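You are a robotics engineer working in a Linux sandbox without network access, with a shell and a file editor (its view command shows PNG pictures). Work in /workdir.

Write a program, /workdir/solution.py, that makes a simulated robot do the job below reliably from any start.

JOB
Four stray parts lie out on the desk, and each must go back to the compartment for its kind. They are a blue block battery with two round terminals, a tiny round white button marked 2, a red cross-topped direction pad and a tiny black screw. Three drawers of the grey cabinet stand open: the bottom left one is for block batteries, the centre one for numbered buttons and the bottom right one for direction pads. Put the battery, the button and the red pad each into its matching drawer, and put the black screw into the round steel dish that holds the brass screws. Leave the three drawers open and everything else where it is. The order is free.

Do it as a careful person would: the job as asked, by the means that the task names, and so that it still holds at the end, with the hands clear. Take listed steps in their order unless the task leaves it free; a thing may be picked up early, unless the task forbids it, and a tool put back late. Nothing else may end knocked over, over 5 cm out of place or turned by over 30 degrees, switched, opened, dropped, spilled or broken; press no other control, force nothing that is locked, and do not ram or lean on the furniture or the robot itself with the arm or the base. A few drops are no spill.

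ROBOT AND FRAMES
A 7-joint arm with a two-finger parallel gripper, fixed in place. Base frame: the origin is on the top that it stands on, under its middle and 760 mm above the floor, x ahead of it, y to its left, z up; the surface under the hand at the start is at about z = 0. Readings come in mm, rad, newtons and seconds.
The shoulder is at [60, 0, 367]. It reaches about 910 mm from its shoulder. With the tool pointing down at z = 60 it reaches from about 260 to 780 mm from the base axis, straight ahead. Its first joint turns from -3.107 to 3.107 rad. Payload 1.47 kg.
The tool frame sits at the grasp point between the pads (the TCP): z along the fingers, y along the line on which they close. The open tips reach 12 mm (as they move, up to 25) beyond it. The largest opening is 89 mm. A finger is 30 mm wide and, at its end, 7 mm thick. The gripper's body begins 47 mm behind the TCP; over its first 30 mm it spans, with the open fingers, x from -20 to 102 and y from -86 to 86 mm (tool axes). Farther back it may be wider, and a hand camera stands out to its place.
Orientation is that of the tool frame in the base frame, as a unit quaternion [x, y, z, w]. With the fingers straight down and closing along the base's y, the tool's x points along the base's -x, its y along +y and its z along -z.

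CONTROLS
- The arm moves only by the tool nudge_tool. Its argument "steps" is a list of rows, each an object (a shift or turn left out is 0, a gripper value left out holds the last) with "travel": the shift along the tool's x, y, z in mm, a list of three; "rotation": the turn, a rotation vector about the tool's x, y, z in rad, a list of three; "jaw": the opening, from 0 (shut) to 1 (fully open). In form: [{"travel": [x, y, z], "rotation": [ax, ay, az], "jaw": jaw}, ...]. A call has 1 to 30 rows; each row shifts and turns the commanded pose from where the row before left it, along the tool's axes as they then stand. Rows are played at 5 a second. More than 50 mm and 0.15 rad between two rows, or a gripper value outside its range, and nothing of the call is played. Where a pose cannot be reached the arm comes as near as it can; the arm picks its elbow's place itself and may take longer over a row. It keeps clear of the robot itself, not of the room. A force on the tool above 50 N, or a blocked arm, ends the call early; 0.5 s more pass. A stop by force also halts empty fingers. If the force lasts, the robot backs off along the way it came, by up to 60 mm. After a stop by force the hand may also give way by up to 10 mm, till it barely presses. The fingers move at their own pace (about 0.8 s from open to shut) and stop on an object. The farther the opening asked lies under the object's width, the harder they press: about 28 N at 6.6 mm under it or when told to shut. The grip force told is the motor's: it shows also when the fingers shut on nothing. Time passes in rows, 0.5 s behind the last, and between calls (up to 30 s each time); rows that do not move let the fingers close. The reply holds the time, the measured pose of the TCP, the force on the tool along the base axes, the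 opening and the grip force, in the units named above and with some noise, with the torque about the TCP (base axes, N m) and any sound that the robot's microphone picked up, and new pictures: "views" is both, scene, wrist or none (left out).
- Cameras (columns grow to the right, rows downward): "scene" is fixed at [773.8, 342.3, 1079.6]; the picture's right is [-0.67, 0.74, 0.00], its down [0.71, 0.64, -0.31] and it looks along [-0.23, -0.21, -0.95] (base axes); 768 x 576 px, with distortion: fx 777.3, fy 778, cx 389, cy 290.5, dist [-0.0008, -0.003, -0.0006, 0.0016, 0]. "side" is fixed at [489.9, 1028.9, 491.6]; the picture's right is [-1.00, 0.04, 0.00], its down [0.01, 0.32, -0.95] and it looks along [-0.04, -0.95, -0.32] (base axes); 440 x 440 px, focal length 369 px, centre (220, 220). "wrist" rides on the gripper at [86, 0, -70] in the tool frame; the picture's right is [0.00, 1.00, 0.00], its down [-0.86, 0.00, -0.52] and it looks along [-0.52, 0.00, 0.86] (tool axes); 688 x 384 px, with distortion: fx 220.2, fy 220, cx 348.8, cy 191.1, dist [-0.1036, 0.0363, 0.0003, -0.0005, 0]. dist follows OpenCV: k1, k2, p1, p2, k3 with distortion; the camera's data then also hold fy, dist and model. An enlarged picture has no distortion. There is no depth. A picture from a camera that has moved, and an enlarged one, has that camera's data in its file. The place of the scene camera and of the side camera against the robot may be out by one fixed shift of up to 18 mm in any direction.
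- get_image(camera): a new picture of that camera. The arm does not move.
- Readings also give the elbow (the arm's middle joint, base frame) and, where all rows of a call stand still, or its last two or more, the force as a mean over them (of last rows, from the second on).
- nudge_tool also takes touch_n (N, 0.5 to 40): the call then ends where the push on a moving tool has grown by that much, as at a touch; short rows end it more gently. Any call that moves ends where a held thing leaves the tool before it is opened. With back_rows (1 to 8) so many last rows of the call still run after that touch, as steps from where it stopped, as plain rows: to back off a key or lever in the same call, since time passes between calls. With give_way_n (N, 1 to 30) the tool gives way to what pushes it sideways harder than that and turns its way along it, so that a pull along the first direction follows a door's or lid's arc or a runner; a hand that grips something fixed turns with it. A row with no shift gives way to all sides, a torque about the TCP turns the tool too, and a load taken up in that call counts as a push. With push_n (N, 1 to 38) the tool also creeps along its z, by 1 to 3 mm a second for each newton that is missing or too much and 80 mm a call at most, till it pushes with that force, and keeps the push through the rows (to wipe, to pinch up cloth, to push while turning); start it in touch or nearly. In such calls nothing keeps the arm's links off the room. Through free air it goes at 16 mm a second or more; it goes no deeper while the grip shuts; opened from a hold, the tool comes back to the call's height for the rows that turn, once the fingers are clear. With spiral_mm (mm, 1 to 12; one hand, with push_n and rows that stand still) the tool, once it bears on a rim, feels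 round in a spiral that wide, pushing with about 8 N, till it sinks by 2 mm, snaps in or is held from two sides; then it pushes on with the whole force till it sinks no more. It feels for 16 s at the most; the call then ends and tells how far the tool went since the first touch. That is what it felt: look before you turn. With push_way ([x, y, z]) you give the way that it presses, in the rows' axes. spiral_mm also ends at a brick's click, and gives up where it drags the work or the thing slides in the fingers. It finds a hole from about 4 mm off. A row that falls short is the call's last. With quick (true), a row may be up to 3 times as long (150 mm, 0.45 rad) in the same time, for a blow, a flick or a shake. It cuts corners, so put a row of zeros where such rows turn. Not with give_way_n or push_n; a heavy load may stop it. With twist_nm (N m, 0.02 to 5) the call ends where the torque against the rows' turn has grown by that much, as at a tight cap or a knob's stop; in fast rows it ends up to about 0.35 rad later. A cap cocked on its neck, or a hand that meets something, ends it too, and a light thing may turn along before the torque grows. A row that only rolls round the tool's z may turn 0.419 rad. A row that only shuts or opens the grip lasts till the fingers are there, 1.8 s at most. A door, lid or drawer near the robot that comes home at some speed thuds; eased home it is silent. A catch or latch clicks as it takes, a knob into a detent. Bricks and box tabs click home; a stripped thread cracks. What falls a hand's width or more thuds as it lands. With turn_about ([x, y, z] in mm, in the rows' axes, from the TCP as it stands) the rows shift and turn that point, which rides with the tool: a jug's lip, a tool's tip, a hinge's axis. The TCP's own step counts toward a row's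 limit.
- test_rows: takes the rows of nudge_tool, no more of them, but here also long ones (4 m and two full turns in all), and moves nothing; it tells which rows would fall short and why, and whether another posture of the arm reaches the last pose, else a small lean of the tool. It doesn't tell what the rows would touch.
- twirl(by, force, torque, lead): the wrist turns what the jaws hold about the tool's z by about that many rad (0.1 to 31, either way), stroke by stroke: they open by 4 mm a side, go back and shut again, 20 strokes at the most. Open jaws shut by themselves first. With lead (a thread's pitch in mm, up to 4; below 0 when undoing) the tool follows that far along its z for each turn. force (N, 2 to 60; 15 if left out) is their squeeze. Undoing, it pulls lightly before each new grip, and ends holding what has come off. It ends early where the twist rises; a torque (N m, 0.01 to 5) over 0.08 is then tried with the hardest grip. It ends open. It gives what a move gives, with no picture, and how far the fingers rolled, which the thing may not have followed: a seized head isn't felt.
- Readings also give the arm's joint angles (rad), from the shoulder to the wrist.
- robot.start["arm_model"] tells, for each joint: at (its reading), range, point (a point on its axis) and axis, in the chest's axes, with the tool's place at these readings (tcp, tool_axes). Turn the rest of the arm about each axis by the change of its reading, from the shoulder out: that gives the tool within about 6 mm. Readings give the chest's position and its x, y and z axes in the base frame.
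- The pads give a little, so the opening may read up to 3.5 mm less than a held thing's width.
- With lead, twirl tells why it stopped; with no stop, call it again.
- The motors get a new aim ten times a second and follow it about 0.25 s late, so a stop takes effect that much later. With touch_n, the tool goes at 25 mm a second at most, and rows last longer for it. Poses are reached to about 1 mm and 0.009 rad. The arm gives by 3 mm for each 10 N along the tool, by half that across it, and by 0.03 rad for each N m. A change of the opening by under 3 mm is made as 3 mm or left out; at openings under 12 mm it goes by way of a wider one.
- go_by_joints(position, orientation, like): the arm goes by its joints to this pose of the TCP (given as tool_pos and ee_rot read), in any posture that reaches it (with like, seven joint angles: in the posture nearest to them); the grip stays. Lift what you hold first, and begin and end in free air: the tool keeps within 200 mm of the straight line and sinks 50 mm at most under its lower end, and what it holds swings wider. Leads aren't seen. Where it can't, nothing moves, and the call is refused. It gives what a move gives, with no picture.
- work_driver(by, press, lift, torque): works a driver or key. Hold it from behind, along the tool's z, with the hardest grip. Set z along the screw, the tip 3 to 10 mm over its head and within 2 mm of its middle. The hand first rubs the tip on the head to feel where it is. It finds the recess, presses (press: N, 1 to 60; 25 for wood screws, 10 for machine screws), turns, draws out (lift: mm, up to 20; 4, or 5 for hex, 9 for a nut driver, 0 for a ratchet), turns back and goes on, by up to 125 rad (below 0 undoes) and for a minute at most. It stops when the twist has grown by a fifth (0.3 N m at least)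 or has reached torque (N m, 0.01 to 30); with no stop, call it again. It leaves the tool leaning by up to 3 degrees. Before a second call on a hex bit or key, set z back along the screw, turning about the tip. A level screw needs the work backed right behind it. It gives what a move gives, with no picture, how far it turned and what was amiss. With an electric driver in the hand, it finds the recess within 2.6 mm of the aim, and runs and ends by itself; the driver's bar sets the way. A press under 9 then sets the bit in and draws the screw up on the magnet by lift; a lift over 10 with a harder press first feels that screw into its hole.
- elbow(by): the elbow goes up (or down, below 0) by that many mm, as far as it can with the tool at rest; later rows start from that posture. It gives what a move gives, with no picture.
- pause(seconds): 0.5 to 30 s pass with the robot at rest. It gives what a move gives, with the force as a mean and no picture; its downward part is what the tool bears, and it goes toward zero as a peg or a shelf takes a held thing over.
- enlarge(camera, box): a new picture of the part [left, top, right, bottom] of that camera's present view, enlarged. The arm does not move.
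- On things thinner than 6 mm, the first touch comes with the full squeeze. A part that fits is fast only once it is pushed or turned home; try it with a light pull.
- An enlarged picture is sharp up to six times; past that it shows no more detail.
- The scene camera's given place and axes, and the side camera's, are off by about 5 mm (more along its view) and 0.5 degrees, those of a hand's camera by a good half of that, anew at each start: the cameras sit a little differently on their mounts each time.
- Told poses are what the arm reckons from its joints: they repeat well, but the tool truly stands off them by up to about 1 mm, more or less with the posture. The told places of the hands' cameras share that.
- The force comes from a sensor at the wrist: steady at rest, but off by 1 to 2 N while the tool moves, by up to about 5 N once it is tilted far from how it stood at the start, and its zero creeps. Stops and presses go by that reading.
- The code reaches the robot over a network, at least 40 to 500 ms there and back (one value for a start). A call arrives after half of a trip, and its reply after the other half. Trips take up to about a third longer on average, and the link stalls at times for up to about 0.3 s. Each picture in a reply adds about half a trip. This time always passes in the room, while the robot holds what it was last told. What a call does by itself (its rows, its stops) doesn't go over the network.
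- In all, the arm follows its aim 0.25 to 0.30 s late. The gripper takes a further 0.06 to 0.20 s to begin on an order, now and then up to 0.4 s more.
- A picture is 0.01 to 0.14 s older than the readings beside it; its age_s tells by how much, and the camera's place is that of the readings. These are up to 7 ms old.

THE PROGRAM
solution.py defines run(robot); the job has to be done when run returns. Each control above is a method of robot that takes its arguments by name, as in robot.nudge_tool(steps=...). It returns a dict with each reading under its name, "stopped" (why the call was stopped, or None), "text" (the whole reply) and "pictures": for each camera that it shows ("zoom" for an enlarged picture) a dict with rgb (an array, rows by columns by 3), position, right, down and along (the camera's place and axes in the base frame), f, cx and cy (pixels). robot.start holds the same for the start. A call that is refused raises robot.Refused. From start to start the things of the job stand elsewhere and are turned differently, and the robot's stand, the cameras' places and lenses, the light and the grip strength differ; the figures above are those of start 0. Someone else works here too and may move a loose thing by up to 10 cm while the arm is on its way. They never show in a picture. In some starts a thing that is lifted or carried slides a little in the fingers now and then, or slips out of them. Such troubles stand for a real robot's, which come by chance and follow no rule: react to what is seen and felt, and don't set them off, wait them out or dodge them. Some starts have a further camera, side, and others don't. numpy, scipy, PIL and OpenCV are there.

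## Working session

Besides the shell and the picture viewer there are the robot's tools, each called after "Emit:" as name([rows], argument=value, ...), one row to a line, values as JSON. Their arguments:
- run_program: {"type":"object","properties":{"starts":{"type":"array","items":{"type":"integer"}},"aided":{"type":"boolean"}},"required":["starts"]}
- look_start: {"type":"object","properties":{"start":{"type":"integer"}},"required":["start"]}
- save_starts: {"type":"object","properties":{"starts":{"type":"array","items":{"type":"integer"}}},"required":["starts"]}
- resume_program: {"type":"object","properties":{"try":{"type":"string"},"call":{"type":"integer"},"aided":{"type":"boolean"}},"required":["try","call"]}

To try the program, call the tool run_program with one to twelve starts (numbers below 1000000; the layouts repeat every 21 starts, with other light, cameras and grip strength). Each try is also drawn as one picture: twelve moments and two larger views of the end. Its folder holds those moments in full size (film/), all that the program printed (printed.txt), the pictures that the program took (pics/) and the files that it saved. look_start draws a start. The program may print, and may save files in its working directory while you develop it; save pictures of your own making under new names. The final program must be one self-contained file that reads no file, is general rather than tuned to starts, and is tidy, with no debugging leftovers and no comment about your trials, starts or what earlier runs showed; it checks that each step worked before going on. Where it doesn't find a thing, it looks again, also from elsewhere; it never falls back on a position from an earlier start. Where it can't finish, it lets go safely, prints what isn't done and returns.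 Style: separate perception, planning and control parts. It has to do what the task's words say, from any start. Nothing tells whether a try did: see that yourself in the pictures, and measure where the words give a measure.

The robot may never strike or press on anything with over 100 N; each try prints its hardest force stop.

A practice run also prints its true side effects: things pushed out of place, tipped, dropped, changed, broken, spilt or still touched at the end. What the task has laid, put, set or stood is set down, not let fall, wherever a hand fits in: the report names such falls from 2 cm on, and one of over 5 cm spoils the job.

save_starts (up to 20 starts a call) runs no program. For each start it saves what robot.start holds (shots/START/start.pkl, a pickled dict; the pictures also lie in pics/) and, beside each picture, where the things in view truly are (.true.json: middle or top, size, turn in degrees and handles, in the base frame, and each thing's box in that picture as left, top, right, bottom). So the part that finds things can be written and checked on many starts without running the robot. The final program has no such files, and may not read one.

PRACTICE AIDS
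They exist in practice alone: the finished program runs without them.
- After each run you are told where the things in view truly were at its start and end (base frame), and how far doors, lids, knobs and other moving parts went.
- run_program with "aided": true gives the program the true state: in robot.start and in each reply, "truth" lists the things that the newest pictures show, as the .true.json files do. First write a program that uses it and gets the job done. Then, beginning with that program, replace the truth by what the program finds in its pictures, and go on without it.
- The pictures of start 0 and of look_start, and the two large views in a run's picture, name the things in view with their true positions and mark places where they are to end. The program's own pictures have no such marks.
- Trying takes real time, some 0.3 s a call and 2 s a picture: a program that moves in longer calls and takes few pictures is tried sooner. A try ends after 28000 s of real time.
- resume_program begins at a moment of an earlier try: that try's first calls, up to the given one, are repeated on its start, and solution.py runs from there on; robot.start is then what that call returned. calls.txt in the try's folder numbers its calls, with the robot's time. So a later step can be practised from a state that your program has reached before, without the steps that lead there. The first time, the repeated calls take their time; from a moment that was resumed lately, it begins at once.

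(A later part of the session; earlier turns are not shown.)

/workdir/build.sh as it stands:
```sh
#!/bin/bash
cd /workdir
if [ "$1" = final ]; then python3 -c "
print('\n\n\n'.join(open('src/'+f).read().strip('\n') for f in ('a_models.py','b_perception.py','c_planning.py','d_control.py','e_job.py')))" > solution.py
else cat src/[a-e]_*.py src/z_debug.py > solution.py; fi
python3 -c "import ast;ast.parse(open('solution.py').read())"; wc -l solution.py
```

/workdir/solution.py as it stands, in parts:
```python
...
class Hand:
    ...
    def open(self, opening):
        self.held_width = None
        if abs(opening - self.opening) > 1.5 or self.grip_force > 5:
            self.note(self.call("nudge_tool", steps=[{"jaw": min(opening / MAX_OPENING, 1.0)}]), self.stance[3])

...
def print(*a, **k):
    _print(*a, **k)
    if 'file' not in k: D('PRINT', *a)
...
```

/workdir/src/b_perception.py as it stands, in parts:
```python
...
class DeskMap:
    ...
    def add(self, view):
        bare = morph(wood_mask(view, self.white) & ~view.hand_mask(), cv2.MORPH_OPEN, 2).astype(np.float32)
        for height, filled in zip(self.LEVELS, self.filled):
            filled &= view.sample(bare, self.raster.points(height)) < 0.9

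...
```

```bash
cd /workdir && ./build.sh final && awk 'length>120{print FILENAME": "FNR": "length}' solution.py; python3 - <<'E'
import ast,re
src=open('/workdir/solution.py').read(); t=ast.parse(src)
names=set()
for n in ast.walk(t):
    if isinstance(n,(ast.FunctionDef,ast.ClassDef)): names.add(n.name)
    elif isinstance(n,(ast.Import,ast.ImportFrom)): names|={a.asname or a.name for a in n.names}
for n in t.body:
    if isinstance(n,ast.Assign):
        for x in ast.walk(n.targets[0]):
            if isinstance(x,ast.Name): names.add(x.id)
print('used once:',[n for n in names if len(re.findall(r'\b'+re.escape(n)+r'\b',src))<2])
for f in ast.walk(t):
    if isinstance(f,ast.FunctionDef):
        st={x.id for x in ast.walk(f) if isinstance(x,ast.Name) and isinstance(x.ctx,ast.Store)}|{a.arg for a in f.args.args}
        ld={x.id for x in ast.walk(f) if isinstance(x,ast.Name) and isinstance(x.ctx,ast.Load)}
        if st-ld-{'_','self'}: print(f.name,st-ld-{'_','self'})
print(re.findall(r'.*\b(?:open\(["\']|pickle|debug|trial |start \d|TODO|truth).*',src))
E
sed -n 1,330p src/b_perception.py | grep -v '^$' | head -300
```

```text
2304 solution.py
used once: []
add {'filled'}
forget {'filled'}
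[]
# ======================================================================================================
# Perception
# ======================================================================================================
class View:
    """A picture with its camera. For the hand's camera, `tool` is the TCP, its axes and the opening."""
    def __init__(self, picture, tool=None, mount_error=np.zeros(3)):
        self.rgb = picture["rgb"]
        self.axes = np.array([picture["right"], picture["down"], picture["along"]], float).T
        self.told_position = np.array(picture["position"], float)
        self.focal = np.array([picture["f"], picture.get("fy") or picture["f"]], float)
        self.centre = np.array([picture["cx"], picture["cy"]], float)
        self.distortion = picture.get("dist")
        self.tool = tool
        self.mount_error = mount_error
    @property
    def position(self):
        return self.told_position + (0.0 if self.tool is None else self.tool[1] @ self.mount_error)
    @property
    def size(self):
        return np.array(self.rgb.shape[1::-1])
    def project(self, points):
        """Pixels of points; those behind or far beside the camera come out far outside the picture."""
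        local = (np.asarray(points, float) - self.position) @ self.axes
        flat = local[..., :2] / np.maximum(local[..., 2:], 1e-3)
        square = np.minimum((flat ** 2).sum(-1, keepdims=True), 9.0)
        if self.distortion is not None:
            flat = flat * (1 + self.distortion[0] * square + self.distortion[1] * square ** 2)
        return np.where(local[..., 2:] > 1.0, np.clip(flat * self.focal + self.centre, -1e4, 1e4), -1e4)
    def on_level(self, pixels, height):
        """Where the rays of pixels of an undistorted picture meet a level plane."""
        rays = self.rays(pixels)
        return self.position + rays * (height - self.position[2]) / np.minimum(rays[..., 2:], -1e-3)
    def mm_per_pixel(self, points):
        return (np.asarray(points) - self.position) @ self.axes[:, 2] / self.focal[0]
    def sample(self, image, points, border=0.0):
        """Values of an image of this view at a grid of points."""
        pixels = self.project(points).astype(np.float32)
        return cv2.remap(image, pixels[..., 0], pixels[..., 1], cv2.INTER_LINEAR, borderValue=(border,) * 3)
    def logs(self, blur=0.8, white=1.0, black=10):
        """Logarithms of the three colours, whose differences depend little on the amount of light."""
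        return np.log(cv2.GaussianBlur((self.rgb / white).astype(np.float32), (0, 0), blur) + black)
    def rays(self, pixels):
        """Directions through pixels of an undistorted picture, scaled to unit depth."""
        flat = (np.asarray(pixels, float) - self.centre) / self.focal
        return np.concatenate([flat, np.ones_like(flat[..., :1])], axis=-1) @ self.axes.T
    def outline(self, corner_sets):
        """Mask of the pixels that convex bodies cover."""
        mask = np.zeros(self.rgb.shape[:2], np.uint8)
        for corners in corner_sets:
            ahead = corners[(corners - self.position) @ self.axes[:, 2] > 5]
            if len(ahead) >= 3:
                cv2.fillConvexPoly(mask, cv2.convexHull((self.project(ahead) * 8).astype(np.int32)), 1, shift=3)
        return mask > 0
    def hand_mask(self):
        if self.tool is None:
            return np.zeros(self.rgb.shape[:2], bool)
        tcp, axes, opening = self.tool
        boxes = hand_boxes(opening)[:13] + np.array([[-2.0], [2.0]])
        return self.outline(box_corners(boxes) @ axes.T + tcp)
    def sees(self, points, cabinet=None, hollow=None):
        """Which points lie in the picture and are hidden neither by the hand nor by the cabinet."""
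        pixels = self.project(points).round().astype(int)
        seen = ((pixels >= 2) & (pixels < self.size - 2)).all(-1)
        pixels = np.clip(pixels, 0, self.size - 1)
        seen &= ~self.hand_mask()[pixels[..., 1], pixels[..., 0]]
        if cabinet is not None:
            seen &= ~sight_blocked(cabinet.to_local(self.position), cabinet.to_local(points),
                                   cabinet.boxes(hollow) + np.array([[0.8], [-0.8]]))
        return seen
def sight_blocked(eyes, points, boxes):
    """Whether the lines from eyes to points pass through any of the axis-aligned boxes."""
    inverse = 1 / np.where(np.abs(points - eyes) < 1e-6, 1e-6, points - eyes)
    blocked = np.zeros(inverse.shape[:-1], bool)
    for low, high in boxes:
        first, second = (low - eyes) * inverse, (high - eyes) * inverse
        enter, leave = np.minimum(first, second).max(-1), np.maximum(first, second).min(-1)
        blocked |= (enter < leave) & (enter < 1) & (leave > 0)
    return blocked
class Raster:
    """A square grid on a level plane; rows run along y and columns along x."""
    def __init__(self, centre, half_width, cell):
        self.cell = cell
        self.count = int(2 * half_width / cell) + 1
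        self.corner = np.asarray(centre, float)[:2] - half_width
    def points(self, height):
        x, y = np.meshgrid(*(start + self.cell * np.arange(self.count) for start in self.corner))
        return np.stack([x, y, np.full_like(x, height)], axis=-1)
    def index(self, points):
        cells = np.clip(((points[..., :2] - self.corner) / self.cell + 0.5).astype(int), 0, self.count - 1)
        return cells[..., 1], cells[..., 0]
def disc(radius):
    size = 2 * max(int(round(radius)), 0) + 1
    return cv2.getStructuringElement(cv2.MORPH_ELLIPSE, (size, size))
def morph(mask, operation, radius):
    return cv2.morphologyEx(mask.astype(np.uint8), operation, disc(radius)) > 0
def local_background(logs, pixels):
    """Median of a log image over windows about `pixels` wide."""
    shrink = max(pixels / 31, 1.0)
    small = cv2.resize(logs, None, fx=1 / shrink, fy=1 / shrink, interpolation=cv2.INTER_AREA)
    coded = np.clip((small - 2.2) * 72 + 0.5, 0, 255).astype(np.uint8)
    median = cv2.medianBlur(coded, int(pixels / shrink) | 1).astype(np.float32) / 72 + 2.2
    return cv2.resize(median, logs.shape[1::-1], interpolation=cv2.INTER_LINEAR)
def sample_lines(lines, spacing):
    """Points along line segments, with their directions."""
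    points, directions = [], []
    for start, end in np.array(lines, float):
        count = max(int(np.linalg.norm(end - start) / spacing), 3)
        points.append(np.linspace(start, end, count))
        directions.append(np.tile(unit(end - start), (count, 1)))
    return np.concatenate(points), np.concatenate(directions)
def fit_edges(views, model, start, spread, reaches, visible):
    """Move a model's edges onto the edges of pictures.
    model(view, parameters) gives points on its edges and their directions, visible(view, points,
    parameters) tells which of them to use, and `reaches` are the distances searched in successive
    rounds. Returns the parameters and the share of the visible points that found an edge.
    """
    start = np.array(start, float)
    parameters, images = start, [view.logs() for view in views]
    for reach in reaches:
        matches, tried = [], 0
        for view, image in zip(views, images):
            points, directions = model(view, parameters)
            used = np.flatnonzero(visible(view, points, parameters))
            pixels, scale = view.project(points[used]), view.mm_per_pixel(points[used])
            normals = unit(view.project(points[used] + directions[used]) - pixels)[:, ::-1] * [-1, 1]
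            offsets = np.linspace(-1, 1, 41) * np.maximum(reach / scale, 2.0)[:, None]
            sides = [pixels[:, None] + (offsets + side)[..., None] * normals[:, None] for side in (-0.8, 0.8)]
            before, after = ([map_coordinates(image[..., c], [s[..., 1], s[..., 0]], order=1, mode="nearest")
                              for c in range(3)] for s in sides)
            step = np.linalg.norm(np.array(after) - before, axis=0)
            best = (step * np.exp(-0.7 * np.linspace(-1, 1, 41) ** 2)).argmax(1)
            rows = np.arange(len(used))
            found = (step[rows, best] > 0.08) & (best > 1) & (best < 39)
            targets = pixels + offsets[rows, best, None] * normals
            matches.append((view, used[found], targets[found], normals[found] * scale[found, None]))
            tried += len(used)
        def misses(values):
            return np.concatenate([((view.project(model(view, values)[0][used]) - targets) * normals).sum(1)
                                   for view, used, targets, normals in matches])
        parameters = least_squares(lambda values: np.r_[misses(values), (values - start) / spread], parameters,
                                   loss="cauchy", f_scale=reach / 4, x_scale=spread).x
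    return parameters, (np.abs(misses(parameters)) < 0.5 * reaches[-1]).sum() / max(tried, 30)
def measure_mount_error(views):
    """Offset of the hand's camera from its told place, in tool axes, from the outline of the fingers."""
    def model(view, error):
        tcp, axes, opening = view.tool
        half, tip, lines = opening / 2, fingertip(opening), []
        for side in (-1, 1):
            lines += [[(x, side * (half + y), tip + z) for x, y, z in line] for line in FINGER_OUTLINE]
        points, directions = sample_lines(lines, 1.5)
        return (points - error + view.mount_error) @ axes.T + tcp, directions @ axes.T
    def visible(view, points, _):
        return ((view.project(points) > 8) & (view.project(points) < view.size - 8)).all(-1)
    def darkness(error):
        """Contrast between a fringe just outside the outline and one just inside it."""
        total = 0.0
        for view, image in zip(views, images):
            points, directions = model(view, error)
            pixels = view.project(points)
            normals = unit(view.project(points + directions) - pixels)[:, ::-1] * [-1, 1]
            normals *= np.repeat([-1, 1], len(points) // 2)[:, None] * 0.8 / view.mm_per_pixel(points)[:, None]
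            outer, inner = (map_coordinates(image, (pixels + side * normals).T[::-1], order=1, mode="nearest")
                            for side in (1, -1))
            total += np.clip(outer - inner, -0.6, 0.6).sum()
        return total
    images = [view.logs(2.0).mean(-1) for view in views]
    coarse = max((np.array(error) for error in product(np.arange(-6, 6.1, 1.5), repeat=3)), key=darkness)
    return fit_edges(views, model, coarse, np.full(3, 3.0), (1.5, 1.0, 0.7), visible)
def guess_cabinet(views, around=np.zeros(3), half_width=1000.0, cell=4.0, yaws=np.radians(np.arange(0, 360, 3))):
    """The cabinet pose that best explains the yellow drawer labels, and how many labels support it."""
    raster, probe = Raster(around, half_width, cell), Cabinet(np.zeros(3), 0.0)
    rows = []
    for row in range(3):
        grid, evidence = raster.points(LABEL_HEIGHT + row * ROW_PITCH), 0.0
        for view in views:
            red, green, blue = np.moveaxis(view.logs(), -1, 0)
            yellow = view.sample(green - blue - np.abs(red - green), grid)
            yellow = cv2.GaussianBlur(yellow, (0, 0), 4.0 / cell)
            yellow = cv2.morphologyEx(yellow, cv2.MORPH_TOPHAT, np.ones((int(70 / cell),) * 2, np.uint8))
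            evidence = np.maximum(evidence, np.tanh(np.maximum(yellow - 0.03, 0) / 0.12))
        rows.append(evidence)
    best = (-np.inf, None)
    for yaw in yaws:
        score = 0.0
        for drawer in product((-1, 0, 1), (0, 1, 2)):
            for aside, weight in ((-17, 0.5), (17, 0.5), (-48, -0.4), (48, -0.4)):
                shift = yaw_matrix(yaw)[:2, :2] @ [probe.front(drawer), drawer[0] * DRAWER_PITCH + aside]
                score = score + weight * np.roll(rows[drawer[1]], -np.round(shift / cell).astype(int), (1, 0))
        origins = raster.points(0.0)
        score[origins @ heading(yaw) > -150] = -np.inf
        peak = np.unravel_index(score.argmax(), score.shape)
        best = max(best, (score[peak], Cabinet(origins[peak], yaw)), key=lambda item: item[0])
    return best[1], best[0]
def drawer_lines(cabinet, drawer, depth=100.0):
    """The edges of an open drawer: its front's foot and sides, its rim back to a depth, and its handle's lip."""
    y, z, front = drawer[0] * DRAWER_PITCH, drawer[1] * ROW_PITCH, cabinet.front(drawer)
    foot, rim, lip = z + DRAWER_BOTTOM, z + DRAWER_RIM, front + HANDLE_DEPTH
    lines = [[(front, y - 45, foot), (front, y + 45, foot)], [(front - 2, y - 45, rim), (front - 2, y + 45, rim)],
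             [(lip, y - 28, z + HANDLE_HEIGHT), (lip, y + 28, z + HANDLE_HEIGHT)]]
    for side in (-1, 1):
        edge, wall = y + side * DRAWER_HALF, y + side * (DRAWER_HALF - 1)
        lines.append([(front - 2, edge, foot + 5), (front - 2, edge, rim - 5)])
        lines.append([(max(front - depth, CABINET_FRONT + 2), wall, rim), (front - 7, wall, rim)])
    return lines
def fit_cabinet(views, guess, reaches=(6.0, 4.0, 2.5, 2.0)):
    """Refine a cabinet pose on the edges of its open drawers; also gives the share of edges found.
    What error is left in the place and the aim of the hand's camera is fitted along with it.
    """
    points, directions = sample_lines(sum((drawer_lines(guess, d) for d in DRAWER_OF.values()), []), 5.0)
    def posed(values):
        return replace(guess, origin=np.r_[values[:2], 0.0], yaw=values[2])
    def model(view, values):
        shift, turn = values[3:].reshape(2, 3) @ view.tool[1].T
        edges = posed(values).to_base(points) - shift
        return edges - np.cross(turn, edges - view.position), directions @ posed(values).axes.T
    def visible(view, _, values):
        return view.sees(posed(values).to_base(points), posed(values))
    start, spread = np.r_[guess.origin[:2], guess.yaw, np.zeros(6)], np.r_[10, 10, 0.06, [0.3] * 3, [0.001] * 3]
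    values, share = fit_edges(views, model, start, spread, reaches, visible)
    return posed(values), share
def measure_push(view, cabinet, drawer):
    """From a view from above, how far a drawer is slid in: where its front's outline lies best on the edges."""
    logs, pushes, scores = view.logs(1.0), np.arange(-6.0, 121.0), []
    lip = HANDLE_DEPTH, HANDLE_HEIGHT
    lines = [[(x, -half, z), (x, half, z)] for (x, z), half in
             ((lip, HANDLE_HALF), ((0, DRAWER_RIM), DRAWER_HALF - 4), ((-DRAWER_WALL, DRAWER_FLOOR), DRAWER_HALF - 8))]
    lines += [[(8, y, HANDLE_HEIGHT), (HANDLE_DEPTH, y, HANDLE_HEIGHT)] for y in (-HANDLE_HALF, HANDLE_HALF)]
    outline, directions = sample_lines(lines, 2.0)
    for push in pushes:
        moved = cabinet.with_push(drawer, push)
        points = moved.to_base(outline + (moved.front(drawer), drawer[0] * DRAWER_PITCH, drawer[1] * ROW_PITCH))
        across = 1.5 * unit(np.cross(directions @ moved.axes.T, points - view.position))
        before, after = view.sample(logs, np.array([points - across, points + across]))
        steps = np.tanh(np.linalg.norm(after - before, axis=1) / 0.25)[view.sees(points + 5 * UP, moved, drawer)]
        scores.append(steps.sum() / max(len(steps), 0.7 * len(points)))
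    return float(pushes[np.argmax(scores)])
def measure_white(view, cabinet):
    """The colour of the light, from the grey fronts of the open drawers."""
    spots = cabinet.to_base([(DRAWER_FRONT, column * DRAWER_PITCH + y, row * ROW_PITCH + z)
                             for column, row in DRAWER_OF.values() for y in range(-44, 45, 4) for z in (60, 64, 68)])
    colours = view.sample(view.rgb, spots[None])[0][view.sees(spots, cabinet)] + 1.0
    return np.median(colours / colours[:, 1:2], axis=0)
def warmth_and_hue(view, white):
    """For each pixel, how far its colour lies from blue towards orange, and from yellow towards red."""
    red, green, blue = np.moveaxis(view.logs(1.2, white, 3), -1, 0)
    return red - blue, red - 2 * green + blue
def wood_mask(view, white, least_warmth=0.18):
    """Pixels with the desk's hue, be they shaded or paled by a sheen."""
    warmth, hue = warmth_and_hue(view, white)
    light = view.logs(1.2).mean(-1)
    return (warmth > least_warmth) & (warmth < 0.95) & (hue > -0.1) & (hue < 0.15) & (light > np.median(light) - 1.3)
def is_blue(logs):
    return (logs[..., 2] - logs[..., 0] > 0.42) & (logs[..., 2] - logs[..., 1] > 0.28)
def part_mask(view, logs, kind, scale):
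    """Pixels with the colour of a kind of part; `scale` is mm per pixel."""
    red, green, blue = np.moveaxis(logs, -1, 0)
    if kind == "battery":
        mask = morph(is_blue(logs), cv2.MORPH_OPEN, 0.5 / scale)
    elif kind == "pad":
        mask = red - green > 0.62
    else:
        contrast = logs - local_background(logs, (45 if kind == "button" else 22) / scale)
        if kind == "button":
            mask = (contrast[..., 2] - contrast[..., 0] > 0.14) & (contrast[..., 2] > 0.03) & (red - blue < 0.3)
        else:
            mask = contrast.mean(-1) < np.interp(scale, (0.3, 1.0), (-0.7, -0.35))
    gap = {"battery": 4.0, "pad": 0.0, "button": 1.5, "screw": 0.7}[kind]
    return morph(mask, cv2.MORPH_CLOSE, gap / scale) & ~view.hand_mask()
```

```bash
cd /workdir && cp solution.py final_candidate3.py && rm -rf src_v3 && cp -r src src_v3 && md5sum solution.py
```

```text
398320b36a80cbbd7728e561adbd16e9  solution.py
```

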